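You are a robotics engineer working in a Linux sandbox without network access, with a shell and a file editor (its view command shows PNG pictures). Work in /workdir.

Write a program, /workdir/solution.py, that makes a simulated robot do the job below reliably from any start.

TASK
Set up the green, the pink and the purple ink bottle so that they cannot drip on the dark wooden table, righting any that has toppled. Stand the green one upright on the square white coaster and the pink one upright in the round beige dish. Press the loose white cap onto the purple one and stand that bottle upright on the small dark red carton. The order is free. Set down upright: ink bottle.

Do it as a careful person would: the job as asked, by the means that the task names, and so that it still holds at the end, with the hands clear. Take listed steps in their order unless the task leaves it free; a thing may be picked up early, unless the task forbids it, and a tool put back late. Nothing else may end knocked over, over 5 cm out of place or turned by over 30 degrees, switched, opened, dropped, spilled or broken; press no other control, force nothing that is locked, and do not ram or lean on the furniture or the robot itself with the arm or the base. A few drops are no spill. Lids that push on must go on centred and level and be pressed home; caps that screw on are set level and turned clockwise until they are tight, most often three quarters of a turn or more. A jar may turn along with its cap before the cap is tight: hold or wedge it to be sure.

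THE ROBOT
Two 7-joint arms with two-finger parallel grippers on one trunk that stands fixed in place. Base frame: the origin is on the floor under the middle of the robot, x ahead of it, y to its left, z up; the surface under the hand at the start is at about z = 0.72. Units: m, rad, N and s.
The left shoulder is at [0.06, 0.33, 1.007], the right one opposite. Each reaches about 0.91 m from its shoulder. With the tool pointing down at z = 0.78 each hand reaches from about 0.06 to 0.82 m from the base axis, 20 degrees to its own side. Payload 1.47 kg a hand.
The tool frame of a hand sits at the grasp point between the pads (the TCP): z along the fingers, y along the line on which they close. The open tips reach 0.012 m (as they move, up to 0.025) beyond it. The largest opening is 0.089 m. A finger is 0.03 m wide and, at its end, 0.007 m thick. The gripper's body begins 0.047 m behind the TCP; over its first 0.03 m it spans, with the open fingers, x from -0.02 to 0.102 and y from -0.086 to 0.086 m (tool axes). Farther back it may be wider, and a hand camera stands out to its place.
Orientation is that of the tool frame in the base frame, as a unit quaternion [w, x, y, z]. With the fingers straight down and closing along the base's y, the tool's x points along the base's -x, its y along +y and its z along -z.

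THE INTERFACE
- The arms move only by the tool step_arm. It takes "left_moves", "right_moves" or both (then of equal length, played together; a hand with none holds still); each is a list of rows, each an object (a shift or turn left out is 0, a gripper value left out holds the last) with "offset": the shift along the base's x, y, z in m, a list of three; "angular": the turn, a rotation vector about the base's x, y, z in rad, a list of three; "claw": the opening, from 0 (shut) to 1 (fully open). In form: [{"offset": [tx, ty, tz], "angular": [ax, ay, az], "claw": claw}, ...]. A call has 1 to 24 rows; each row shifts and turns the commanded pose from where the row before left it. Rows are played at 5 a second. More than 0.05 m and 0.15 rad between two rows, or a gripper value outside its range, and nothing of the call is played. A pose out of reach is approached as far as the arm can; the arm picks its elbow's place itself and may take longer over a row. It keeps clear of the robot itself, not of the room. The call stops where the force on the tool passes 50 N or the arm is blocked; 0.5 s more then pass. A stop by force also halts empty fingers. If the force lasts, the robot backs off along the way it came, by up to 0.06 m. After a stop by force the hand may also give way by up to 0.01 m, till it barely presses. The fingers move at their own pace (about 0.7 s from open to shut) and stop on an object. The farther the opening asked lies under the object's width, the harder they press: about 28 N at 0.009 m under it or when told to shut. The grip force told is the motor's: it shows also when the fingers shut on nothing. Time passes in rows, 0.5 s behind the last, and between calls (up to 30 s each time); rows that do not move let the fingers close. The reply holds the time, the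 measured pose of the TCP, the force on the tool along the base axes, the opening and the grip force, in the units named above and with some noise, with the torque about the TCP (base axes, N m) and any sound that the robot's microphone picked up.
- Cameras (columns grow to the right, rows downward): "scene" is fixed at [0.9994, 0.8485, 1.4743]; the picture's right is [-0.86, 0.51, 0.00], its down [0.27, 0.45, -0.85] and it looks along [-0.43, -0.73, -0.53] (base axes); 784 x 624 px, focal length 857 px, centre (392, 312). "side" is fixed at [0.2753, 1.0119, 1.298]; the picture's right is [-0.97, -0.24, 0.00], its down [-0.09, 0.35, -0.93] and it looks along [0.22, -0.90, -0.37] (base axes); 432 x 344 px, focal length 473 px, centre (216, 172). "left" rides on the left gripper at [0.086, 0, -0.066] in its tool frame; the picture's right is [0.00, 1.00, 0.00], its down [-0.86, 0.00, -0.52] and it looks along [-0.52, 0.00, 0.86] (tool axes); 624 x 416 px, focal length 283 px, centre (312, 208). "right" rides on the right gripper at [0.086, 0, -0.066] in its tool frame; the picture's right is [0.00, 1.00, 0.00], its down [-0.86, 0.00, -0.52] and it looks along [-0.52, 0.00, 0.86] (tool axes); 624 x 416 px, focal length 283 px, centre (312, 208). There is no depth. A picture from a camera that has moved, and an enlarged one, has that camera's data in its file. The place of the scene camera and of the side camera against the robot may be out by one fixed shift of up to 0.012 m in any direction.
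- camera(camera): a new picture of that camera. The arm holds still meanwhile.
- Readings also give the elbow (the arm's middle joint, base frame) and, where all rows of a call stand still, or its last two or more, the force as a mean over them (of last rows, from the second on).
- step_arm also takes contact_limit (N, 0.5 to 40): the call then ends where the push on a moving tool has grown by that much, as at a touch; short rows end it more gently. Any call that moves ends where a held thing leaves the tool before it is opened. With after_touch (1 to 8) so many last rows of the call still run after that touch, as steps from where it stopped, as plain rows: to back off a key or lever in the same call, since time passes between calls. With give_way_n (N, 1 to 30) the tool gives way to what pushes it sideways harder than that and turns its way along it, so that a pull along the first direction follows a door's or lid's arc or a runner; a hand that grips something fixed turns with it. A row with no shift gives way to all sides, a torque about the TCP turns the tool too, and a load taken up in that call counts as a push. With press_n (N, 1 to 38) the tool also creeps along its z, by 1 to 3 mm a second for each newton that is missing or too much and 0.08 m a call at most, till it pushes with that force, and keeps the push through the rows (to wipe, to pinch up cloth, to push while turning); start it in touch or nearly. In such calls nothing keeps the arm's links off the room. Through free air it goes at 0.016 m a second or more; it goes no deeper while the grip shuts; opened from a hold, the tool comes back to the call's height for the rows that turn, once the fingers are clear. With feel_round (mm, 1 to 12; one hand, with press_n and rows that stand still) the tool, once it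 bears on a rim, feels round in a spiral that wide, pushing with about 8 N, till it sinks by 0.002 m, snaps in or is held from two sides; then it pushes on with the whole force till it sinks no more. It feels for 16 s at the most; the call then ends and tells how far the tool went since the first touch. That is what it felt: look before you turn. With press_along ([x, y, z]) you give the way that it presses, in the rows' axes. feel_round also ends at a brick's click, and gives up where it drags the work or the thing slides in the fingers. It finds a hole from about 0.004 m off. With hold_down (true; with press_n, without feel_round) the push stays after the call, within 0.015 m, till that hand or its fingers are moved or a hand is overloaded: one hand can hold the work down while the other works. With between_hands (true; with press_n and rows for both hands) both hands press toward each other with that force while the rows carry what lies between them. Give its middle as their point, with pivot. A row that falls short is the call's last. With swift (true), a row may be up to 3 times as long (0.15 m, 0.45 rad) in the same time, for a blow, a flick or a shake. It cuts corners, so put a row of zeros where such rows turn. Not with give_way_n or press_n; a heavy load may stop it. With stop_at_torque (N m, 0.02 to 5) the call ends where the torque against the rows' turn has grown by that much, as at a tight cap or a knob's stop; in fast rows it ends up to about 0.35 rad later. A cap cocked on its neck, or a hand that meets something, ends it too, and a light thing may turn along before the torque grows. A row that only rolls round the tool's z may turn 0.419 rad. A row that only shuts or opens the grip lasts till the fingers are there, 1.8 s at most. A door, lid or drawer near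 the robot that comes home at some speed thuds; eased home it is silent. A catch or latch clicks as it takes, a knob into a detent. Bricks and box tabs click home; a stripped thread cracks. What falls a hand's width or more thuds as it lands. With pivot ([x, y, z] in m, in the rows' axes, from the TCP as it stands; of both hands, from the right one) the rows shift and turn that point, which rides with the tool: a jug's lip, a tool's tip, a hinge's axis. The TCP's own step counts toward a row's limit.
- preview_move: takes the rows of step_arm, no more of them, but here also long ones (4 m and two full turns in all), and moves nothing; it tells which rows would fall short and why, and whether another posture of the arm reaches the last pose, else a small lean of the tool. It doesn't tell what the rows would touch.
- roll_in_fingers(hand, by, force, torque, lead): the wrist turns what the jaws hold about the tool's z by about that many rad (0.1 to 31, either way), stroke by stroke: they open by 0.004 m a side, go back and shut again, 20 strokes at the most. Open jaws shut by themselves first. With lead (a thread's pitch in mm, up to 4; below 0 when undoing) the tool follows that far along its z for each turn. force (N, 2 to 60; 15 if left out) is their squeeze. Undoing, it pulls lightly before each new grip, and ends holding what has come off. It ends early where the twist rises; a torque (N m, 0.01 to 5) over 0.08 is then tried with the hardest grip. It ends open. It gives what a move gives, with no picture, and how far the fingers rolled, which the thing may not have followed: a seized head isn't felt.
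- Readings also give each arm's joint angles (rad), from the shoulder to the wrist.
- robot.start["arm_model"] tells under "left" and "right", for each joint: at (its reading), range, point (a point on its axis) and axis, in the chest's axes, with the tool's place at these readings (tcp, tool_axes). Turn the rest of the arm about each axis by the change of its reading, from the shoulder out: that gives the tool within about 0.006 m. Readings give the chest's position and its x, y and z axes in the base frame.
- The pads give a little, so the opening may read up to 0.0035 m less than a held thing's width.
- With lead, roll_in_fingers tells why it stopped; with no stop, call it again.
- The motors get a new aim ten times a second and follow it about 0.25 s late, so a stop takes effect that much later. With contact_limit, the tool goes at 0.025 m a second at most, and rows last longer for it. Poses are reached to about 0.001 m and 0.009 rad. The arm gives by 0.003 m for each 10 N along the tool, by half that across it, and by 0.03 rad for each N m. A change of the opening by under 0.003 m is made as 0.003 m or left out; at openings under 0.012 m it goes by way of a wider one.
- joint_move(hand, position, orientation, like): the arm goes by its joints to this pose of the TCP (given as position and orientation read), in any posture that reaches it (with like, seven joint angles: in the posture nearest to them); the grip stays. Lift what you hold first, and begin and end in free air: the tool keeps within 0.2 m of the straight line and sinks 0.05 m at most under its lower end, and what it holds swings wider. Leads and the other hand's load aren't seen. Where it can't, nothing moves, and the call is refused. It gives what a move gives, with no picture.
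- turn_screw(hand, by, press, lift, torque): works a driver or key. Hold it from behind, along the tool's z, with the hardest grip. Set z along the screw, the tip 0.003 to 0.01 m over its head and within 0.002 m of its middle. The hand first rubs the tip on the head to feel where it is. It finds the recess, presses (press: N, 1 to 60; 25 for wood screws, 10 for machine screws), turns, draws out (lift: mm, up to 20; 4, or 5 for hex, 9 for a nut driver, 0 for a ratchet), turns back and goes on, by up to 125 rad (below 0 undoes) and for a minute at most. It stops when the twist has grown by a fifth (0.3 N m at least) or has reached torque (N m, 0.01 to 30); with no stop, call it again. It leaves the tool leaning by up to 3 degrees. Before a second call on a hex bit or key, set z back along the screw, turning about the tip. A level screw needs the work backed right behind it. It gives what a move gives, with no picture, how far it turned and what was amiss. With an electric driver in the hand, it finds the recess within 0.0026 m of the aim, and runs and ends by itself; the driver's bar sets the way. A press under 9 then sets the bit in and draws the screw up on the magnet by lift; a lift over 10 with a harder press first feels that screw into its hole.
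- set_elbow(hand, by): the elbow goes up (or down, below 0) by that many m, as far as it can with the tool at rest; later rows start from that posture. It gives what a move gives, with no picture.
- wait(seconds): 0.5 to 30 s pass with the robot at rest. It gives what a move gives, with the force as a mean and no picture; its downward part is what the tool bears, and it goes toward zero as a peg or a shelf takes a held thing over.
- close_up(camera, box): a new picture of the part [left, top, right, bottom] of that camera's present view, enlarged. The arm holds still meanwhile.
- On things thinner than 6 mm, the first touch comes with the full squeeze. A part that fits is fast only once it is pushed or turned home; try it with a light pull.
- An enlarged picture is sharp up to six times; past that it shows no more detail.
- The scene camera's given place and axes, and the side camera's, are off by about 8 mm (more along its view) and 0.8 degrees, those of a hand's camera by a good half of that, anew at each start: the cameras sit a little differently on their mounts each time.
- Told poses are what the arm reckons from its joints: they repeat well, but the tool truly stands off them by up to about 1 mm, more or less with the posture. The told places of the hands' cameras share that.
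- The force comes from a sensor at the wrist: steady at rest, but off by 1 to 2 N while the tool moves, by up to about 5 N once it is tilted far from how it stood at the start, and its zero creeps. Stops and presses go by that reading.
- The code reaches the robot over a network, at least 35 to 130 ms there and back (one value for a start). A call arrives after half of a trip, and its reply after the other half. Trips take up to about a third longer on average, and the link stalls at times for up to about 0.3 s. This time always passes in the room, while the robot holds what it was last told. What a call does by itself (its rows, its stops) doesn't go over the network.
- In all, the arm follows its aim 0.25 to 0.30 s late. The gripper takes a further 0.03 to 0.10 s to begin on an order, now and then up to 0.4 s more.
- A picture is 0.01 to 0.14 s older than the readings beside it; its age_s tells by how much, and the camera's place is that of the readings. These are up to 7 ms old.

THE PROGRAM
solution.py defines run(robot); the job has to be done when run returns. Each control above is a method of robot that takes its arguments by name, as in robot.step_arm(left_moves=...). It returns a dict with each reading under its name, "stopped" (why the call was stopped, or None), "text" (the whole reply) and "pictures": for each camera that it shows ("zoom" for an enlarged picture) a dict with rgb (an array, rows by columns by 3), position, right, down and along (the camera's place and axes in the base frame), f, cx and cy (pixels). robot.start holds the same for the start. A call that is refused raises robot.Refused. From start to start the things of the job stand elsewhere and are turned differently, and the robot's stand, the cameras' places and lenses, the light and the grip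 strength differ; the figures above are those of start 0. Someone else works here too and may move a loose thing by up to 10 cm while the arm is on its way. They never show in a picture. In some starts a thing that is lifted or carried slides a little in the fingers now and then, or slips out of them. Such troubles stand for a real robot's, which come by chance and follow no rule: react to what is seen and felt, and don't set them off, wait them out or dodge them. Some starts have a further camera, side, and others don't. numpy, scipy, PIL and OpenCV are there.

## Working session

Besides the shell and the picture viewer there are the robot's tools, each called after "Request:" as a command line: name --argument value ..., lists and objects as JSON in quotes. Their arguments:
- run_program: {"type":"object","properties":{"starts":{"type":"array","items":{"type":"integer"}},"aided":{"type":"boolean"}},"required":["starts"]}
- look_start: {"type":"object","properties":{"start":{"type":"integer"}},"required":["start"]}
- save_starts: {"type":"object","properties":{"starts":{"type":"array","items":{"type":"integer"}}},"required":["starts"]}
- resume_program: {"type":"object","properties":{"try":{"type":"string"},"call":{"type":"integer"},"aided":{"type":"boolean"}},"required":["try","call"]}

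Start 0 reads:
clock: 0.0
left_position: [0.369, 0.1308, 1.0806]
left_orientation: [0.0, 0.001, 1.0, 0.0]
left_ft_force: [0.0, 0.0, 0.0]
left_moment: [0.0, 0.0, 0.0]
left_gripper_width: 0.0888
left_grip_force: 0.1
left_joint angles: [1.066, -0.414, -0.393, 2.084, -0.155, 1.443, -2.417]
left_elbow: [0.042, 0.4039, 1.2949]
right_position: [0.417, -0.2016, 1.0415]
right_orientation: [0.001, 0.001, 1.0, 0.0]
right_ft_force: [0.0, 0.0, 0.0]
right_moment: [0.0, 0.0, 0.0]
right_gripper_width: 0.0888
right_grip_force: 0.1
right_joint angles: [1.41, -0.562, -0.836, 2.147, -0.414, 1.407, -2.412]
right_elbow: [0.0778, -0.4609, 1.2739]
chest position: [0.0002, 0.0001, 1.0072]
chest axes: [[1.0, -0.0004, 0.0], [0.0004, 1.0, 0.0], [0.0, 0.0, 1.0]]
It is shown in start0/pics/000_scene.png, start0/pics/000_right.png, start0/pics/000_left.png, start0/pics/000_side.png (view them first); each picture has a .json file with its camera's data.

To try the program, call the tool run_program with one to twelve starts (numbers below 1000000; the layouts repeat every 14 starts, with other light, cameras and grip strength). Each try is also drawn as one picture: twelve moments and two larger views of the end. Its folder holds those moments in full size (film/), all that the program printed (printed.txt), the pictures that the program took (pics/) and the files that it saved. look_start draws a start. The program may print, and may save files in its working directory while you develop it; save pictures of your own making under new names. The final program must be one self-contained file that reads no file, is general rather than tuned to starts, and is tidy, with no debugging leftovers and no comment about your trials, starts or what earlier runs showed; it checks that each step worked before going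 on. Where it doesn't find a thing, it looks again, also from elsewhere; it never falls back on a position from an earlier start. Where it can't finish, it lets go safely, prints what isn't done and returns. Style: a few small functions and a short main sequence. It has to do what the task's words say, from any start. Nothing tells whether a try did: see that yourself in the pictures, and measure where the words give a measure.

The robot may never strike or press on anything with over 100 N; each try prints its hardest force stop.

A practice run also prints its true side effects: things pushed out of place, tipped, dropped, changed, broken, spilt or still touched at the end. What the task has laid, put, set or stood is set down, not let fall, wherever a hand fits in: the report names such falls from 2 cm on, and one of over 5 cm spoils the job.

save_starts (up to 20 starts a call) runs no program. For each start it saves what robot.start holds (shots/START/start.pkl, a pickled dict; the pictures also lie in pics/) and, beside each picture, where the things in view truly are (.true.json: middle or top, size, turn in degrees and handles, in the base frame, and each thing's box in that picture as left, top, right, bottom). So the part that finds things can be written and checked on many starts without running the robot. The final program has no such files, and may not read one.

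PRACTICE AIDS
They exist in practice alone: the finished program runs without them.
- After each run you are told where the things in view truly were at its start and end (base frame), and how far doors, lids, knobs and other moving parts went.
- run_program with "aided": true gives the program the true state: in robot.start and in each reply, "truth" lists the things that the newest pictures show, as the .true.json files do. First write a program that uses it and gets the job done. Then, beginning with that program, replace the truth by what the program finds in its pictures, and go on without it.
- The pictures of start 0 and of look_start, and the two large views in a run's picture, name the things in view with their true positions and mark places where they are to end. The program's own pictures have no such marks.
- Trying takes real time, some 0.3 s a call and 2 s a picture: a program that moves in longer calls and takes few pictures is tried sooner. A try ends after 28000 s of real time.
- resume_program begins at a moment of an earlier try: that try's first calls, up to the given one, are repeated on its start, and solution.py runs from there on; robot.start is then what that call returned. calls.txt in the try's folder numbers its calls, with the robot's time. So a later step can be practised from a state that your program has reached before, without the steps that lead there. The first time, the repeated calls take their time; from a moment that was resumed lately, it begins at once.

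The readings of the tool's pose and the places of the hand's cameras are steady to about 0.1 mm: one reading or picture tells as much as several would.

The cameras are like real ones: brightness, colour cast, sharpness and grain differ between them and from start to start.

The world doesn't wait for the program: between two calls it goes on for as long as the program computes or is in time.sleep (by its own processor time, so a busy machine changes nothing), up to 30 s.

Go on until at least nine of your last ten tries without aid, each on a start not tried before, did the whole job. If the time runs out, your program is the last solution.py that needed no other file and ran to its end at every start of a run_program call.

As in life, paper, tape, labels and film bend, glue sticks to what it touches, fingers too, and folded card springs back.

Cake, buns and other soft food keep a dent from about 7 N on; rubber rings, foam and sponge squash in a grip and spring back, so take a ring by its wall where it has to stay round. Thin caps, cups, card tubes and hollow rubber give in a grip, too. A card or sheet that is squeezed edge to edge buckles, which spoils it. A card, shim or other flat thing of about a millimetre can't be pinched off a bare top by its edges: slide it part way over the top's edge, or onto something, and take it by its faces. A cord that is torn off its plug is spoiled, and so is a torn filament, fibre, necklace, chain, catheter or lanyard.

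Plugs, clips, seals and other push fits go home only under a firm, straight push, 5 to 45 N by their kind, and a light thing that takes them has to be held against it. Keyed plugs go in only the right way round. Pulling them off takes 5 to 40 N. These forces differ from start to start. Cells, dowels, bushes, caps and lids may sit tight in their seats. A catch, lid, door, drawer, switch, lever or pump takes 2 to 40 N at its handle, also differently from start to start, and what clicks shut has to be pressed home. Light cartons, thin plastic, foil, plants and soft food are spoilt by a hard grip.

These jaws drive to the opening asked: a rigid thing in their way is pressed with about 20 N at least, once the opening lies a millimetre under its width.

```bash
cd /workdir; ls -laR . | head -60; cat start0/pics/*.json; nproc; free -g; python3 -c "import sys; print(sys.version)"; pip list 2>/dev/null
```

```text
.:
total 16
drwxr-xr-x  4 agent agent 4096 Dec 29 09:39 .
drwxr-xr-x 22 root  root  4096 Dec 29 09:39 ..
drwxr-xr-x  2 agent agent 4096 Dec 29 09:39 pics
drwxr-xr-x  3 agent agent 4096 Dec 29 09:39 start0

./pics:
total 8
drwxr-xr-x 2 agent agent 4096 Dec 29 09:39 .
drwxr-xr-x 4 agent agent 4096 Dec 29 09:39 ..

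./start0:
total 12
drwxr-xr-x 3 agent agent 4096 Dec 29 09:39 .
drwxr-xr-x 4 agent agent 4096 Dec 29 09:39 ..
drwxr-xr-x 2 agent agent 4096 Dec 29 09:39 pics

./start0/pics:
total 2024
drwxr-xr-x 2 agent agent   4096 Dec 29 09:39 .
drwxr-xr-x 3 agent agent   4096 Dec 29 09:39 ..
-rw-r--r-- 1 agent agent    196 Jan  1  1970 000_left.json
-rw-r--r-- 1 agent agent 440441 Jan  1  1970 000_left.png
-rw-r--r-- 1 agent agent    198 Jan  1  1970 000_right.json
-rw-r--r-- 1 agent agent 442407 Jan  1  1970 000_right.png
-rw-r--r-- 1 agent agent    196 Jan  1  1970 000_scene.json
-rw-r--r-- 1 agent agent 863408 Jan  1  1970 000_scene.png
-rw-r--r-- 1 agent agent    198 Jan  1  1970 000_side.json
-rw-r--r-- 1 agent agent 294099 Jan  1  1970 000_side.png
{"position": [0.2824, 0.1314, 1.1479], "right": [0.0019, 1.0, -0.0013], "down": [0.8556, -0.001, 0.5177], "along": [0.5177, -0.0021, -0.8556], "f": 282.9, "cx": 312.0, "cy": 208.0, "age_s": 0.036}{"position": [0.3305, -0.2011, 1.1081], "right": [0.0027, 1.0, -0.0011], "down": [0.8551, -0.0017, 0.5184], "along": [0.5184, -0.0022, -0.8551], "f": 282.9, "cx": 312.0, "cy": 208.0, "age_s": 0.031}{"position": [0.9994, 0.8485, 1.4743], "right": [-0.86, 0.5103, 0.0], "down": [0.2689, 0.4531, -0.8499], "along": [-0.4337, -0.7309, -0.5269], "f": 857.2, "cx": 392.0, "cy": 312.0, "age_s": 0.055}{"position": [0.2753, 1.0119, 1.298], "right": [-0.9709, -0.2395, 0.0], "down": [-0.0875, 0.3546, -0.9309], "along": [0.2229, -0.9038, -0.3653], "f": 472.6, "cx": 216.0, "cy": 172.0, "age_s": 0.088}2
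               total        used        free      shared  buff/cache   available
Mem:               3           0           3           0           0           3
Swap:              0           0           0
3.13.15 (main, Aug  5 2026, 12:25:43) [GCC 15.3.0]
```

View /workdir/start0/pics/000_scene.png

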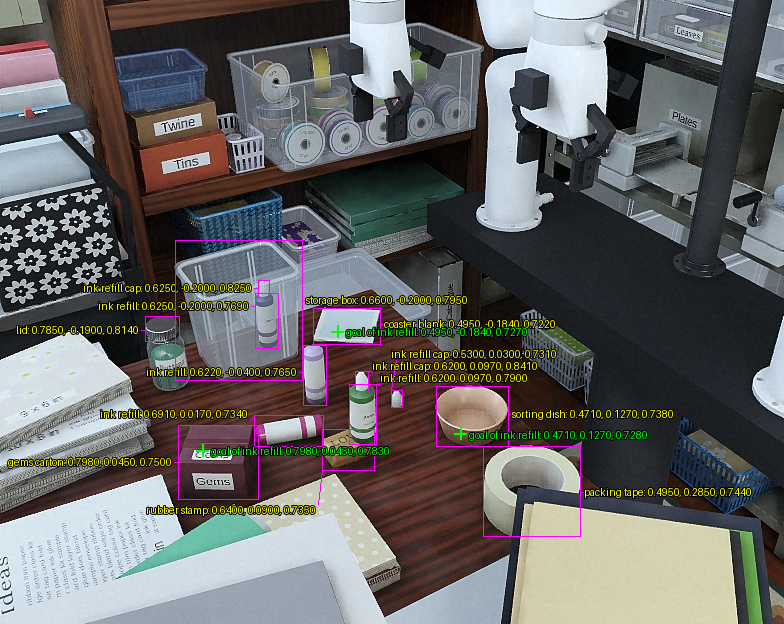

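View /workdir/start0/pics/000_right.png

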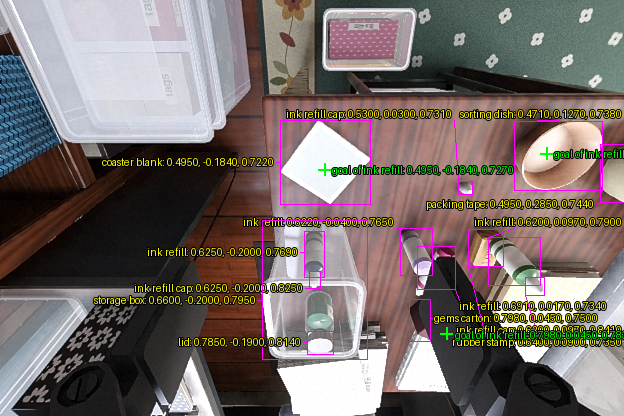

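View /workdir/start0/pics/000_left.png

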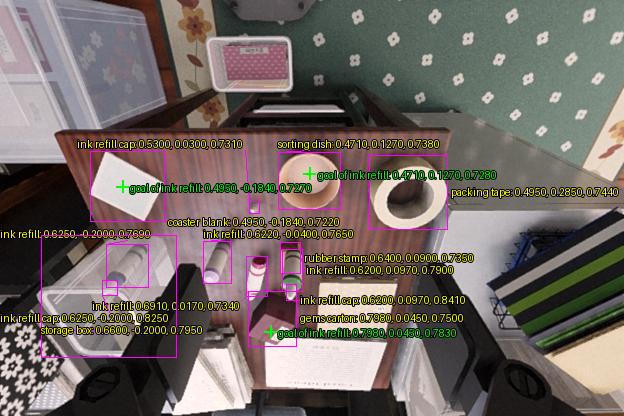

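View /workdir/start0/pics/000_side.png

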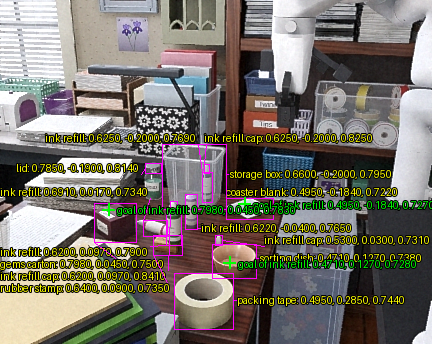

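Request:
save_starts --starts '[0,1,2,3,4,5,6,7,8,9,10,11,12,13,14,15,16,17,18,19]'

```text
shots/0: start.pkl, pics/000_scene.true.json, pics/000_right.true.json, pics/000_left.true.json, pics/000_side.true.json
shots/1: start.pkl, pics/000_scene.true.json, pics/000_right.true.json, pics/000_left.true.json, pics/000_side.true.json
shots/2: start.pkl, pics/000_scene.true.json, pics/000_right.true.json, pics/000_left.true.json, pics/000_side.true.json
shots/3: start.pkl, pics/000_scene.true.json, pics/000_right.true.json, pics/000_left.true.json, pics/000_side.true.json
shots/4: start.pkl, pics/000_scene.true.json, pics/000_right.true.json, pics/000_left.true.json, pics/000_side.true.json
shots/5: start.pkl, pics/000_scene.true.json, pics/000_right.true.json, pics/000_left.true.json, pics/000_side.true.json
shots/6: start.pkl, pics/000_scene.true.json, pics/000_right.true.json, pics/000_left.true.json, pics/000_side.true.json
shots/7: start.pkl, pics/000_scene.true.json, pics/000_right.true.json, pics/000_left.true.json, pics/000_side.true.json
shots/8: start.pkl, pics/000_scene.true.json, pics/000_right.true.json, pics/000_left.true.json, pics/000_side.true.json
shots/9: start.pkl, pics/000_scene.true.json, pics/000_right.true.json, pics/000_left.true.json, pics/000_side.true.json
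start 10: the simulator could not run this start; take another
shots/11: start.pkl, pics/000_scene.true.json, pics/000_right.true.json, pics/000_left.true.json, pics/000_side.true.json
shots/12: start.pkl, pics/000_scene.true.json, pics/000_right.true.json, pics/000_left.true.json, pics/000_side.true.json
shots/13: start.pkl, pics/000_scene.true.json, pics/000_right.true.json, pics/000_left.true.json, pics/000_side.true.json
shots/14: start.pkl, pics/000_scene.true.json, pics/000_right.true.json, pics/000_left.true.json, pics/000_side.true.json
shots/15: start.pkl, pics/000_scene.true.json, pics/000_right.true.json, pics/000_left.true.json, pics/000_side.true.json
shots/16: start.pkl, pics/000_scene.true.json, pics/000_right.true.json, pics/000_left.true.json, pics/000_side.true.json
shots/17: start.pkl, pics/000_scene.true.json, pics/000_right.true.json, pics/000_left.true.json, pics/000_side.true.json
shots/18: start.pkl, pics/000_scene.true.json, pics/000_right.true.json, pics/000_left.true.json, pics/000_side.true.json
shots/19: start.pkl, pics/000_scene.true.json, pics/000_right.true.json, pics/000_left.true.json, pics/000_side.true.json
```

```bash
cd /workdir; ls shots/0 shots/0/pics; cat shots/0/pics/000_scene.true.json; python3 -c "
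import pickle, numpy as np
s=pickle.load(open('shots/0/start.pkl','rb'))
for k,v in s.items():
    if k=='pictures':
        for c,p in v.items(): print(c,{a:(b.shape if hasattr(b,'shape') and b.ndim>1 else b) for a,b in p.items()})
    else: print(k,':',v)
import scipy, cv2, PIL
print(np.__version__, scipy.__version__, cv2.__version__, PIL.__version__)
"; which gcc g++ cc; python3 -c "import matplotlib"; python3 -c "import sklearn"; python3 -c "import torch"; python3 -c "import numba"
```

```text
shots/0:
pics
start.pkl

shots/0/pics:
000_left.json
000_left.png
000_left.true.json
000_right.json
000_right.png
000_right.true.json
000_scene.json
000_scene.png
000_scene.true.json
000_side.json
000_side.png
000_side.true.json
{"time_s": 0.0, "things": [{"name": "ink refill", "centre": [0.62, 0.097, 0.79], "size": [0.031, 0.031, 0.08], "yaw": -180.0, "tilt": 0, "foot_top_z": [0.75, 0.83], "box": [349, 384, 376, 444]}, {"name": "coaster blank", "centre": [0.495, -0.184, 0.722], "size": [0.095, 0.095, 0.004], "yaw": -127.0, "tilt": 0, "foot_top_z": [0.72, 0.724], "box": [313, 308, 380, 344]}, {"name": "ink refill", "centre": [0.691, 0.017, 0.734], "size": [0.027, 0.027, 0.09], "yaw": -106.0, "tilt": 90, "foot_top_z": [0.715, 0.752], "box": [254, 415, 323, 446]}, {"name": "sorting dish", "centre": [0.471, 0.127, 0.738], "size": [0.096, 0.094, 0.036], "yaw": -170.0, "tilt": 0, "foot_top_z": [0.72, 0.756], "box": [436, 386, 508, 446]}, {"name": "ink refill", "centre": [0.622, -0.04, 0.765], "size": [0.027, 0.027, 0.09], "yaw": 27.0, "tilt": 0, "foot_top_z": [0.72, 0.81], "box": [303, 345, 326, 405]}, {"name": "gems carton", "centre": [0.798, 0.045, 0.75], "size": [0.08, 0.07, 0.06], "yaw": 148.0, "tilt": 0, "foot_top_z": [0.72, 0.78], "box": [178, 425, 258, 499]}, {"name": "ink refill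 cap", "centre": [0.625, -0.2, 0.825], "size": [0.015, 0.015, 0.022], "yaw": 180.0, "tilt": 0, "foot_top_z": [0.814, 0.836], "box": [258, 280, 269, 297]}, {"name": "ink refill", "centre": [0.625, -0.2, 0.769], "size": [0.027, 0.027, 0.09], "yaw": 180.0, "tilt": 0, "foot_top_z": [0.724, 0.814], "box": [255, 293, 278, 348]}, {"name": "ink refill cap", "centre": [0.62, 0.097, 0.841], "size": [0.015, 0.015, 0.022], "yaw": -180.0, "tilt": 0, "foot_top_z": [0.83, 0.852], "box": [355, 371, 368, 391]}, {"name": "storage box", "centre": [0.66, -0.2, 0.795], "size": [0.15, 0.12, 0.15], "yaw": 180.0, "tilt": 0, "foot_top_z": [0.72, 0.87], "box": [175, 240, 302, 380]}, {"name": "packing tape", "centre": [0.495, 0.285, 0.744], "size": [0.112, 0.112, 0.048], "yaw": 180.0, "tilt": 0, "foot_top_z": [0.72, 0.768], "box": [483, 446, 580, 536]}, {"name": "ink refill cap", "centre": [0.53, 0.03, 0.731], "size": [0.015, 0.015, 0.022], "yaw": 180.0, "tilt": 0, "foot_top_z": [0.72, 0.742], "box": [391, 390, 402, 407]}, {"name": "lid", "centre": [0.785, -0.19, 0.814], "size": [0.044, 0.044, 0.015], "yaw": 180.0, "tilt": 0, "foot_top_z": [0.806, 0.821], "box": [145, 316, 179, 341]}, {"name": "rubber stamp", "centre": [0.64, 0.09, 0.735], "size": [0.06, 0.036, 0.03], "yaw": 180.0, "tilt": 0, "foot_top_z": [0.72, 0.75], "box": [322, 429, 374, 470]}]}stopped : None
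text : clock: 0.0
left_position: [0.369, 0.1308, 1.0806]
left_orientation: [0.0, 0.001, 1.0, 0.0]
left_ft_force: [0.0, 0.0, 0.0]
left_moment: [0.0, 0.0, 0.0]
left_gripper_width: 0.0888
left_grip_force: 0.1
left_joint angles: [1.066, -0.414, -0.393, 2.084, -0.155, 1.443, -2.417]
left_elbow: [0.042, 0.4039, 1.2949]
right_position: [0.417, -0.2016, 1.0415]
right_orientation: [0.001, 0.001, 1.0, 0.0]
right_ft_force: [0.0, 0.0, 0.0]
right_moment: [0.0, 0.0, 0.0]
right_gripper_width: 0.0888
right_grip_force: 0.1
right_joint angles: [1.41, -0.562, -0.836, 2.147, -0.414, 1.407, -2.412]
right_elbow: [0.0778, -0.4609, 1.2739]
chest position: [0.0002, 0.0001, 1.0072]
chest axes: [[1.0, -0.0004, 0.0], [0.0004, 1.0, 0.0], [0.0, 0.0, 1.0]]
clock : 0.0
left_position : [0.369, 0.1308, 1.0806]
left_orientation : [0.0, 0.001, 1.0, 0.0]
left_ft_force : [0.0, 0.0, 0.0]
left_moment : [0.0, 0.0, 0.0]
left_gripper_width : 0.0888
left_grip_force : 0.1
left_joint angles : [1.066, -0.414, -0.393, 2.084, -0.155, 1.443, -2.417]
left_elbow : [0.042, 0.4039, 1.2949]
right_position : [0.417, -0.2016, 1.0415]
right_orientation : [0.001, 0.001, 1.0, 0.0]
right_ft_force : [0.0, 0.0, 0.0]
right_moment : [0.0, 0.0, 0.0]
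right_gripper_width : 0.0888
right_grip_force : 0.1
right_joint angles : [1.41, -0.562, -0.836, 2.147, -0.414, 1.407, -2.412]
right_elbow : [0.0778, -0.4609, 1.2739]
chest position : [0.0002, 0.0001, 1.0072]
chest axes : [[1.0, -0.0004, 0.0], [0.0004, 1.0, 0.0], [0.0, 0.0, 1.0]]
scene {'position': array([0.9994, 0.8485, 1.4743]), 'right': array([-0.86  ,  0.5103,  0.    ]), 'down': array([ 0.2689,  0.4531, -0.8499]), 'along': array([-0.4337, -0.7309, -0.5269]), 'f': 857.2, 'cx': 392.0, 'cy': 312.0, 'age_s': 0.055, 'rgb': (624, 784, 3)}
right {'position': array([ 0.3305, -0.2011,  1.1081]), 'right': array([ 0.0027,  1.    , -0.0011]), 'down': array([ 0.8551, -0.0017,  0.5184]), 'along': array([ 0.5184, -0.0022, -0.8551]), 'f': 282.9, 'cx': 312.0, 'cy': 208.0, 'age_s': 0.031, 'rgb': (416, 624, 3)}
left {'position': array([0.2824, 0.1314, 1.1479]), 'right': array([ 0.0019,  1.    , -0.0013]), 'down': array([ 0.8556, -0.001 ,  0.5177]), 'along': array([ 0.5177, -0.0021, -0.8556]), 'f': 282.9, 'cx': 312.0, 'cy': 208.0, 'age_s': 0.036, 'rgb': (416, 624, 3)}
side {'position': array([0.2753, 1.0119, 1.298 ]), 'right': array([-0.9709, -0.2395,  0.    ]), 'down': array([-0.0875,  0.3546, -0.9309]), 'along': array([ 0.2229, -0.9038, -0.3653]), 'f': 472.6, 'cx': 216.0, 'cy': 172.0, 'age_s': 0.088, 'rgb': (344, 432, 3)}
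arm_model : {'left': {'at': [1.06692, -0.41382, -0.39287, 2.0848, -0.15586, 1.44286, -2.41815], 'range': [[-3.05433, 3.05433], [-2.02458, 2.05949], [-3.05433, 3.05433], [-0.05236, 3.15905], [-3.05433, 3.05433], [-1.65806, 3.10669], [-3.05433, 3.05433]], 'point': [[0.06, 0.33, 0.0], [0.06, 0.33, 0.0], [0.0031, 0.4332, 0.2683], [0.0422, 0.404, 0.2878], [0.3119, 0.1815, 0.3203], [0.3119, 0.1815, 0.3203], [0.3689, 0.1311, 0.2234]], 'axis': [[0.0, 0.0, -1.0], [0.8757, 0.4828, 0.0], [0.1941, -0.3521, -0.9156], [0.6398, 0.753, -0.1539], [-0.743, 0.6572, 0.1266], [0.6625, 0.749, 0.0001], [-0.0007, 0.0005, 1.0]], 'slides': [False, False, False, False, False, False, False], 'tcp': [0.369, 0.131, 0.0736], 'tool_axes': [[-1.0, 0.0007, -0.0007], [0.0007, 1.0, -0.0005], [0.0007, -0.0005, -1.0]]}, 'right': {'at': [1.4097, -0.56235, -0.83671, 2.14763, -0.41399, 1.40708, -2.41257], 'range': [[-3.05433, 3.05433], [-2.02458, 2.05949], [-3.05433, 3.05433], [-0.05236, 3.15905], [-3.05433, 3.05433], [-1.65806, 3.10669], [-3.05433, 3.05433]], 'point': [[0.06, -0.33, 0.0], [0.06, -0.33, 0.0], [0.0349, -0.4842, 0.2479], [0.0782, -0.4611, 0.2666], [0.3599, -0.252, 0.2812], [0.3599, -0.252, 0.2812], [0.4168, -0.2014, 0.1843]], 'axis': [[0.0, 0.0, 1.0], [-0.9871, 0.1603, 0.0], [-0.0855, -0.5263, 0.846], [-0.5605, 0.7274, 0.3959], [0.7371, 0.6561, -0.1619], [-0.665, 0.7468, -0.0011], [0.0015, -0.0001, -1.0]], 'slides': [False, False, False, False, False, False, False], 'tcp': [0.4171, -0.2014, 0.0345], 'tool_axes': [[-1.0, 0.0015, -0.0015], [0.0015, 1.0, -0.0001], [0.0015, -0.0001, -1.0]]}}
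2.3.5 1.16.1 4.12.0 12.3.0which: no gcc in (/usr/local/sbin:/usr/local/bin:/usr/sbin:/usr/bin:/sbin:/bin)
which: no g++ in (/usr/local/sbin:/usr/local/bin:/usr/sbin:/usr/bin:/sbin:/bin)
which: no cc in (/usr/local/sbin:/usr/local/bin:/usr/sbin:/usr/bin:/sbin:/bin)
Traceback (most recent call last):
  File "<string>", line 1, in <module>
    import matplotlib
ModuleNotFoundError: No module named 'matplotlib'
Traceback (most recent call last):
  File "<string>", line 1, in <module>
    import sklearn
ModuleNotFoundError: No module named 'sklearn'
Traceback (most recent call last):
  File "<string>", line 1, in <module>
    import torch
ModuleNotFoundError: No module named 'torch'
Traceback (most recent call last):
  File "<string>", line 1, in <module>
    import numba
ModuleNotFoundError: No module named 'numba'
```

```bash
cd /workdir; mkdir -p dev; cat > dev/truth.py <<'E'
import json,glob,pickle,sys
def things(s):
    out={}
    for f in sorted(glob.glob(f'/workdir/shots/{s}/pics/*.true.json')):
        for t in json.load(open(f))['things']:
            k=(t['name'],tuple(t['centre']))
            out.setdefault(k,t).setdefault('cams',[]).append(f.split('_')[-1].split('.')[0])
    return sorted(out.values(),key=lambda t:t['name'])
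if __name__=='__main__':
  for s in sys.argv[1:]:
    st=pickle.load(open(f'/workdir/shots/{s}/start.pkl','rb'))
    print('== start',s,list(st['pictures']),'L',st['left_position'],'R',st['right_position'],'chest',st['chest position'], 'scene',st['pictures']['scene']['position'],st['pictures']['scene']['f'], st['pictures']['left']['f'])
    for t in things(s): print('  ',t['name'],t['centre'],t['size'],'yaw',t['yaw'],'tilt',t['tilt'],''.join(c[:2] for c in t['cams']))
E
python3 dev/truth.py 1 2 3 4 5 6 7 14
```

```text
== start 1 ['scene', 'right', 'left', 'side'] L [0.4152, 0.2045, 1.0502] R [0.4155, -0.2042, 1.0321] chest [-0.0001, -0.0001, 1.0068] scene [0.9788 0.2473 1.4714] 678.3 282.9
   coaster blank [0.521, -0.046, 0.722] [0.095, 0.095, 0.004] yaw 173.0 tilt 0 leriscsi
   gems carton [0.752, 0.049, 0.75] [0.08, 0.07, 0.06] yaw 148.0 tilt 0 leriscsi
   ink refill [0.62, 0.097, 0.79] [0.031, 0.031, 0.08] yaw -180.0 tilt 0 leriscsi
   ink refill [0.676, 0.068, 0.78] [0.027, 0.027, 0.09] yaw -154.0 tilt 67 leriscsi
   ink refill [0.521, -0.208, 0.765] [0.027, 0.027, 0.09] yaw -134.0 tilt 0 leriscsi
   ink refill [0.625, -0.2, 0.769] [0.027, 0.027, 0.09] yaw 180.0 tilt 0 leriscsi
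   ink refill cap [0.625, -0.2, 0.825] [0.015, 0.015, 0.022] yaw 180.0 tilt 0 leriscsi
   ink refill cap [0.62, 0.097, 0.841] [0.015, 0.015, 0.022] yaw -180.0 tilt 0 leriscsi
   ink refill cap [0.53, 0.03, 0.731] [0.015, 0.015, 0.022] yaw 180.0 tilt 0 leriscsi
   ink refill cap [0.721, 0.043, 0.802] [0.015, 0.015, 0.022] yaw -154.0 tilt 67 leriscsi
   lid [0.785, -0.19, 0.814] [0.044, 0.044, 0.015] yaw 180.0 tilt 0 leriscsi
   packing tape [0.495, 0.285, 0.744] [0.112, 0.112, 0.048] yaw 180.0 tilt 0 leriscsi
   rubber stamp [0.64, 0.09, 0.735] [0.06, 0.036, 0.03] yaw 180.0 tilt 0 leriscsi
   sorting dish [0.46, 0.137, 0.738] [0.096, 0.094, 0.036] yaw -121.0 tilt 0 leriscsi
   storage box [0.66, -0.2, 0.795] [0.15, 0.12, 0.15] yaw 180.0 tilt 0 leriscsi
== start 2 ['scene', 'right', 'left', 'side'] L [0.4121, 0.2113, 1.0693] R [0.4248, -0.1833, 1.0617] chest [-0.0, 0.0002, 1.007] scene [ 0.9273 -0.2637  1.51  ] 806.8 282.9
   coaster blank [0.537, -0.076, 0.722] [0.095, 0.095, 0.004] yaw -3.0 tilt 0 leriscsi
   gems carton [0.778, 0.076, 0.75] [0.08, 0.07, 0.06] yaw 6.0 tilt 0 leriscsi
   ink refill [0.62, 0.097, 0.79] [0.031, 0.031, 0.08] yaw -180.0 tilt 0 leriscsi
   ink refill [0.701, 0.034, 0.734] [0.027, 0.027, 0.09] yaw -127.0 tilt 90 leriscsi
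   ink refill [0.531, -0.187, 0.765] [0.027, 0.027, 0.09] yaw -152.0 tilt 0 leriscsi
   ink refill [0.625, -0.2, 0.769] [0.027, 0.027, 0.09] yaw 180.0 tilt 0 leriscsi
   ink refill cap [0.625, -0.2, 0.825] [0.015, 0.015, 0.022] yaw 180.0 tilt 0 leriscsi
   ink refill cap [0.62, 0.097, 0.841] [0.015, 0.015, 0.022] yaw -180.0 tilt 0 leriscsi
   ink refill cap [0.53, 0.03, 0.731] [0.015, 0.015, 0.022] yaw 180.0 tilt 0 leriscsi
   lid [0.785, -0.19, 0.814] [0.044, 0.044, 0.015] yaw 180.0 tilt 0 leriscsi
   packing tape [0.495, 0.285, 0.744] [0.112, 0.112, 0.048] yaw 180.0 tilt 0 leriscsi
   rubber stamp [0.64, 0.09, 0.735] [0.06, 0.036, 0.03] yaw 180.0 tilt 0 leriscsi
   sorting dish [0.521, 0.124, 0.738] [0.096, 0.094, 0.036] yaw -98.0 tilt 0 leriscsi
   storage box [0.66, -0.2, 0.795] [0.15, 0.12, 0.15] yaw 180.0 tilt 0 leriscsi
== start 3 ['scene', 'right', 'left', 'side'] L [0.5085, 0.0828, 0.9916] R [0.3837, -0.259, 1.0686] chest [-0.0001, -0.0001, 1.0069] scene [ 0.9668 -0.4813  1.3918] 841.7 282.9
   coaster blank [0.558, -0.106, 0.722] [0.095, 0.095, 0.004] yaw 62.0 tilt 0 leriscsi
   gems carton [0.746, -0.088, 0.75] [0.08, 0.07, 0.06] yaw 65.0 tilt 0 leriscsi
   ink refill [0.67, 0.047, 0.79] [0.031, 0.031, 0.08] yaw -180.0 tilt 0 leriscsi
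   ink refill [0.749, -0.026, 0.734] [0.027, 0.027, 0.09] yaw -105.0 tilt 90 leriscsi
   ink refill [0.483, -0.302, 0.765] [0.027, 0.027, 0.09] yaw 93.0 tilt 0 leriscsi
   ink refill [0.675, -0.25, 0.769] [0.027, 0.027, 0.09] yaw 180.0 tilt 0 leriscsi
   ink refill cap [0.67, 0.047, 0.841] [0.015, 0.015, 0.022] yaw -180.0 tilt 0 leriscsi
   ink refill cap [0.58, -0.02, 0.731] [0.015, 0.015, 0.022] yaw 180.0 tilt 0 leriscsi
   ink refill cap [0.675, -0.25, 0.825] [0.015, 0.015, 0.022] yaw 180.0 tilt 0 leriscsi
   ink refill cap [0.803, -0.041, 0.734] [0.015, 0.015, 0.022] yaw -105.0 tilt 90 leriscsi
   packing tape [0.545, 0.235, 0.744] [0.112, 0.112, 0.048] yaw 180.0 tilt 0 leriscsi
   paper pad [0.814, 0.169, 0.75] [0.15, 0.15, 0.012] yaw 179.0 tilt 0 leriscsi
   paper pad [0.81, 0.173, 0.738] [0.15, 0.15, 0.012] yaw 178.0 tilt 0 leriscsi
   paper pad [0.812, 0.173, 0.726] [0.15, 0.15, 0.012] yaw -180.0 tilt 0 leriscsi
   rubber stamp [0.69, 0.04, 0.735] [0.06, 0.036, 0.03] yaw 180.0 tilt 0 leriscsi
   sorting dish [0.514, 0.071, 0.738] [0.096, 0.094, 0.036] yaw 101.0 tilt 0 leriscsi
== start 4 ['scene', 'right', 'left', 'side'] L [0.408, 0.218, 1.0404] R [0.4522, -0.0988, 1.0404] chest [0.0002, -0.0001, 1.0072] scene [1.1903 0.1299 1.3637] 727.5 282.9
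   button jar [0.785, -0.14, 0.769] [0.052, 0.052, 0.098] yaw -180.0 tilt 0 leriscsi
   coaster blank [0.658, -0.015, 0.722] [0.095, 0.095, 0.004] yaw 9.0 tilt 0 leriscsi
   gems carton [0.791, 0.127, 0.75] [0.08, 0.07, 0.06] yaw 36.0 tilt 0 leriscsi
   ink refill [0.62, 0.147, 0.79] [0.031, 0.031, 0.08] yaw -180.0 tilt 0 leriscsi
   ink refill [0.7, 0.076, 0.734] [0.027, 0.027, 0.09] yaw -100.0 tilt 90 leriscsi
   ink refill [0.437, -0.127, 0.765] [0.027, 0.027, 0.09] yaw -175.0 tilt 0 leriscsi
   ink refill [0.625, -0.15, 0.769] [0.027, 0.027, 0.09] yaw 180.0 tilt 0 leriscsi
   ink refill cap [0.625, -0.15, 0.825] [0.015, 0.015, 0.022] yaw 180.0 tilt 0 leriscsi
   ink refill cap [0.62, 0.148, 0.841] [0.015, 0.015, 0.022] yaw -180.0 tilt 0 leriscsi
   ink refill cap [0.53, 0.08, 0.731] [0.015, 0.015, 0.022] yaw 180.0 tilt 0 leriscsi
   lid [0.785, -0.14, 0.814] [0.044, 0.044, 0.015] yaw 180.0 tilt 0 leriscsi
   packing tape [0.495, 0.335, 0.744] [0.112, 0.112, 0.048] yaw 180.0 tilt 0 leriscsi
   rubber stamp [0.64, 0.14, 0.735] [0.06, 0.036, 0.03] yaw 180.0 tilt 0 leriscsi
   sorting dish [0.479, 0.186, 0.738] [0.096, 0.094, 0.036] yaw 59.0 tilt 0 leriscsi
   storage box [0.66, -0.15, 0.795] [0.15, 0.12, 0.15] yaw 180.0 tilt 0 leriscsi
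== start 5 ['scene', 'right', 'left', 'side'] L [0.4402, 0.1416, 1.0413] R [0.4011, -0.2307, 1.0404] chest [-0.0001, -0.0, 1.0071] scene [1.0068 0.4262 1.2971] 744.9 282.9
   coaster blank [0.708, -0.128, 0.722] [0.095, 0.095, 0.004] yaw -179.0 tilt 0 leriscsi
   gems carton [0.799, 0.027, 0.75] [0.08, 0.07, 0.06] yaw -91.0 tilt 0 leriscsi
   ink refill [0.67, 0.047, 0.79] [0.031, 0.031, 0.08] yaw -180.0 tilt 0 leriscsi
   ink refill [0.701, -0.017, 0.734] [0.027, 0.027, 0.09] yaw -123.0 tilt 90 leriscsi
   ink refill [0.572, -0.113, 0.765] [0.027, 0.027, 0.09] yaw -176.0 tilt 0 leriscsi
   ink refill [0.675, -0.25, 0.769] [0.027, 0.027, 0.09] yaw 180.0 tilt 0 leriscsi
   ink refill cap [0.67, 0.047, 0.841] [0.015, 0.015, 0.022] yaw -180.0 tilt 0 leriscsi
   ink refill cap [0.675, -0.25, 0.825] [0.015, 0.015, 0.022] yaw 180.0 tilt 0 leriscsi
   ink refill cap [0.58, -0.02, 0.731] [0.015, 0.015, 0.022] yaw 180.0 tilt 0 leriscsi
   packing tape [0.545, 0.235, 0.744] [0.112, 0.112, 0.048] yaw 180.0 tilt 0 leriscsi
   rubber stamp [0.69, 0.04, 0.735] [0.06, 0.036, 0.03] yaw 180.0 tilt 0 leriscsi
   sorting dish [0.54, 0.09, 0.738] [0.096, 0.094, 0.036] yaw 180.0 tilt 0 leriscsi
   storage box [0.71, -0.25, 0.795] [0.15, 0.12, 0.15] yaw 180.0 tilt 0 leriscsi
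== start 6 ['scene', 'right', 'left', 'side'] L [0.4167, 0.2023, 1.0262] R [0.5129, -0.2163, 0.9958] chest [0.0001, -0.0, 1.007] scene [ 1.1351 -0.3005  1.7702] 857.2 282.9
   button jar [0.785, -0.24, 0.769] [0.052, 0.052, 0.098] yaw 180.0 tilt 0 leriscsi
   coaster blank [0.547, -0.108, 0.722] [0.095, 0.095, 0.004] yaw -82.0 tilt 0 leriscsi
   gems carton [0.759, -0.016, 0.75] [0.08, 0.07, 0.06] yaw -156.0 tilt 0 leriscsi
   ink refill [0.62, 0.047, 0.79] [0.031, 0.031, 0.08] yaw -180.0 tilt 0 leriscsi
   ink refill [0.608, -0.055, 0.734] [0.027, 0.027, 0.09] yaw -122.0 tilt 90 leriscsi
   ink refill [0.476, -0.019, 0.765] [0.027, 0.027, 0.09] yaw 158.0 tilt 0 leriscsi
   ink refill [0.625, -0.25, 0.769] [0.027, 0.027, 0.09] yaw 180.0 tilt 0 leriscsi
   ink refill cap [0.625, -0.25, 0.825] [0.015, 0.015, 0.022] yaw 180.0 tilt 0 leriscsi
   ink refill cap [0.62, 0.047, 0.841] [0.015, 0.015, 0.022] yaw -180.0 tilt 0 leriscsi
   ink refill cap [0.655, -0.085, 0.734] [0.015, 0.015, 0.022] yaw -122.0 tilt 90 leriscsi
   ink refill cap [0.53, -0.02, 0.731] [0.015, 0.015, 0.022] yaw 180.0 tilt 0 leriscsi
   lid [0.785, -0.24, 0.814] [0.044, 0.044, 0.015] yaw 180.0 tilt 0 leriscsi
   packing tape [0.495, 0.235, 0.744] [0.112, 0.112, 0.048] yaw 180.0 tilt 0 leriscsi
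   rubber stamp [0.64, 0.04, 0.735] [0.06, 0.036, 0.03] yaw 180.0 tilt 0 leriscsi
   sorting dish [0.509, 0.086, 0.738] [0.096, 0.094, 0.036] yaw 2.0 tilt 0 leriscsi
   storage box [0.66, -0.25, 0.795] [0.15, 0.12, 0.15] yaw 180.0 tilt 0 leriscsi
== start 7 ['scene', 'right', 'left', 'side'] L [0.452, 0.6662, 0.9807] R [0.4063, -0.2221, 1.0655] chest [-0.0001, 0.0, 1.0069] scene [0.9162 0.7942 1.4837] 696.3 282.9
   coaster blank [0.467, -0.085, 0.722] [0.095, 0.095, 0.004] yaw 61.0 tilt 0 leriscsi
   file folder [0.651, 0.591, 0.903] [0.26, 0.19, 0.006] yaw -133.0 tilt 9 leriscsi
   file folder [0.651, 0.59, 0.897] [0.3, 0.21, 0.005] yaw -133.0 tilt 9 leriscsi
   file folder [0.665, 0.595, 0.908] [0.27, 0.18, 0.008] yaw -133.0 tilt 9 leriscsi
   file folder [0.675, 0.599, 0.913] [0.28, 0.17, 0.005] yaw -133.0 tilt 9 leriscsi
   gems carton [0.747, -0.055, 0.75] [0.08, 0.07, 0.06] yaw -15.0 tilt 0 leriscsi
   ink refill [0.62, 0.097, 0.79] [0.031, 0.031, 0.08] yaw -180.0 tilt 0 leriscsi
   ink refill [0.697, 0.007, 0.734] [0.027, 0.027, 0.09] yaw 83.0 tilt 90 leriscsi
   ink refill [0.551, -0.198, 0.765] [0.027, 0.027, 0.09] yaw 83.0 tilt 0 leriscsi
   ink refill [0.625, -0.2, 0.769] [0.027, 0.027, 0.09] yaw 180.0 tilt 0 leriscsi
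   ink refill cap [0.625, -0.2, 0.825] [0.015, 0.015, 0.022] yaw 180.0 tilt 0 leriscsi
   paper pad [0.645, 0.585, 0.789] [0.15, 0.17, 0.014] yaw -178.0 tilt 0 leriscsi
   paper pad [0.645, 0.585, 0.773] [0.16, 0.18, 0.018] yaw 180.0 tilt 0 leriscsi
   ring binder [0.649, 0.591, 0.869] [0.29, 0.203, 0.098] yaw -133.0 tilt 0 leriscsi
   sorting dish [0.49, 0.14, 0.738] [0.096, 0.094, 0.036] yaw 180.0 tilt 0 leriscsi
   wire tray [0.645, 0.585, 0.79] [0.2, 0.22, 0.06] yaw 180.0 tilt 0 leriscsi
== start 14 ['scene', 'right', 'left', 'side'] L [0.3657, 0.1403, 1.0826] R [0.4418, -0.1372, 0.9864] chest [0.0, -0.0002, 1.007] scene [0.9087 0.4352 1.4335] 722.8 282.9
   button jar [0.785, -0.19, 0.769] [0.052, 0.052, 0.098] yaw -180.0 tilt 0 leriscsi
   coaster blank [0.495, -0.184, 0.722] [0.095, 0.095, 0.004] yaw -126.0 tilt 0 leriscsi
   gems carton [0.798, 0.045, 0.75] [0.08, 0.07, 0.06] yaw 148.0 tilt 0 leriscsi
   ink refill [0.62, 0.097, 0.79] [0.031, 0.031, 0.08] yaw -180.0 tilt 0 leriscsi
   ink refill [0.691, 0.017, 0.734] [0.027, 0.027, 0.09] yaw -106.0 tilt 90 leriscsi
   ink refill [0.622, -0.04, 0.765] [0.027, 0.027, 0.09] yaw 27.0 tilt 0 leriscsi
   ink refill [0.625, -0.2, 0.769] [0.027, 0.027, 0.09] yaw 180.0 tilt 0 leriscsi
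   ink refill cap [0.625, -0.2, 0.825] [0.015, 0.015, 0.022] yaw 180.0 tilt 0 leriscsi
   ink refill cap [0.53, 0.03, 0.731] [0.015, 0.015, 0.022] yaw 180.0 tilt 0 leriscsi
   ink refill cap [0.62, 0.098, 0.841] [0.015, 0.015, 0.022] yaw -180.0 tilt 0 leriscsi
   ink refill cap [0.745, 0.002, 0.734] [0.015, 0.015, 0.022] yaw -106.0 tilt 90 leriscsi
   lid [0.785, -0.19, 0.814] [0.044, 0.044, 0.015] yaw 180.0 tilt 0 leriscsi
   packing tape [0.495, 0.285, 0.744] [0.112, 0.112, 0.048] yaw 180.0 tilt 0 leriscsi
   rubber stamp [0.64, 0.09, 0.735] [0.06, 0.036, 0.03] yaw 180.0 tilt 0 leriscsi
   sorting dish [0.471, 0.127, 0.738] [0.096, 0.094, 0.036] yaw -170.0 tilt 0 leriscsi
   storage box [0.66, -0.2, 0.795] [0.15, 0.12, 0.15] yaw 180.0 tilt 0 leriscsi
```

```bash
cd /workdir; cat > dev/mont.py <<'E'
import sys,cv2,numpy as np
def mont(files,out,cols,scale=1.0,labels=None):
    ims=[cv2.imread(f) if isinstance(f,str) else f for f in files]
    ims=[cv2.resize(i,None,fx=scale,fy=scale,interpolation=cv2.INTER_AREA if scale<1 else cv2.INTER_CUBIC) for i in ims]
    h=max(i.shape[0] for i in ims);w=max(i.shape[1] for i in ims)
    rows=(len(ims)+cols-1)//cols
    M=np.zeros((rows*h,cols*w,3),np.uint8)
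    for k,i in enumerate(ims):
        i=i.copy()
        if labels: cv2.putText(i,str(labels[k]),(5,18),0,0.6,(0,255,255),2)
        M[k//cols*h:k//cols*h+i.shape[0],k%cols*w:k%cols*w+i.shape[1]]=i
    cv2.imwrite(out,M)
if __name__=='__main__':
    mont(sys.argv[4:],sys.argv[1],int(sys.argv[2]),float(sys.argv[3]))
E
python3 -c "
import sys; sys.path.insert(0,'dev')
from mont import mont
for n,S in enumerate([[0,1,2,3],[4,5,6,7],[8,9,11,12]]):
    mont([f'shots/{s}/pics/000_scene.png' for s in S],f'dev/m{n}.png',2,1,S)
"
```

```text
(no output)
```

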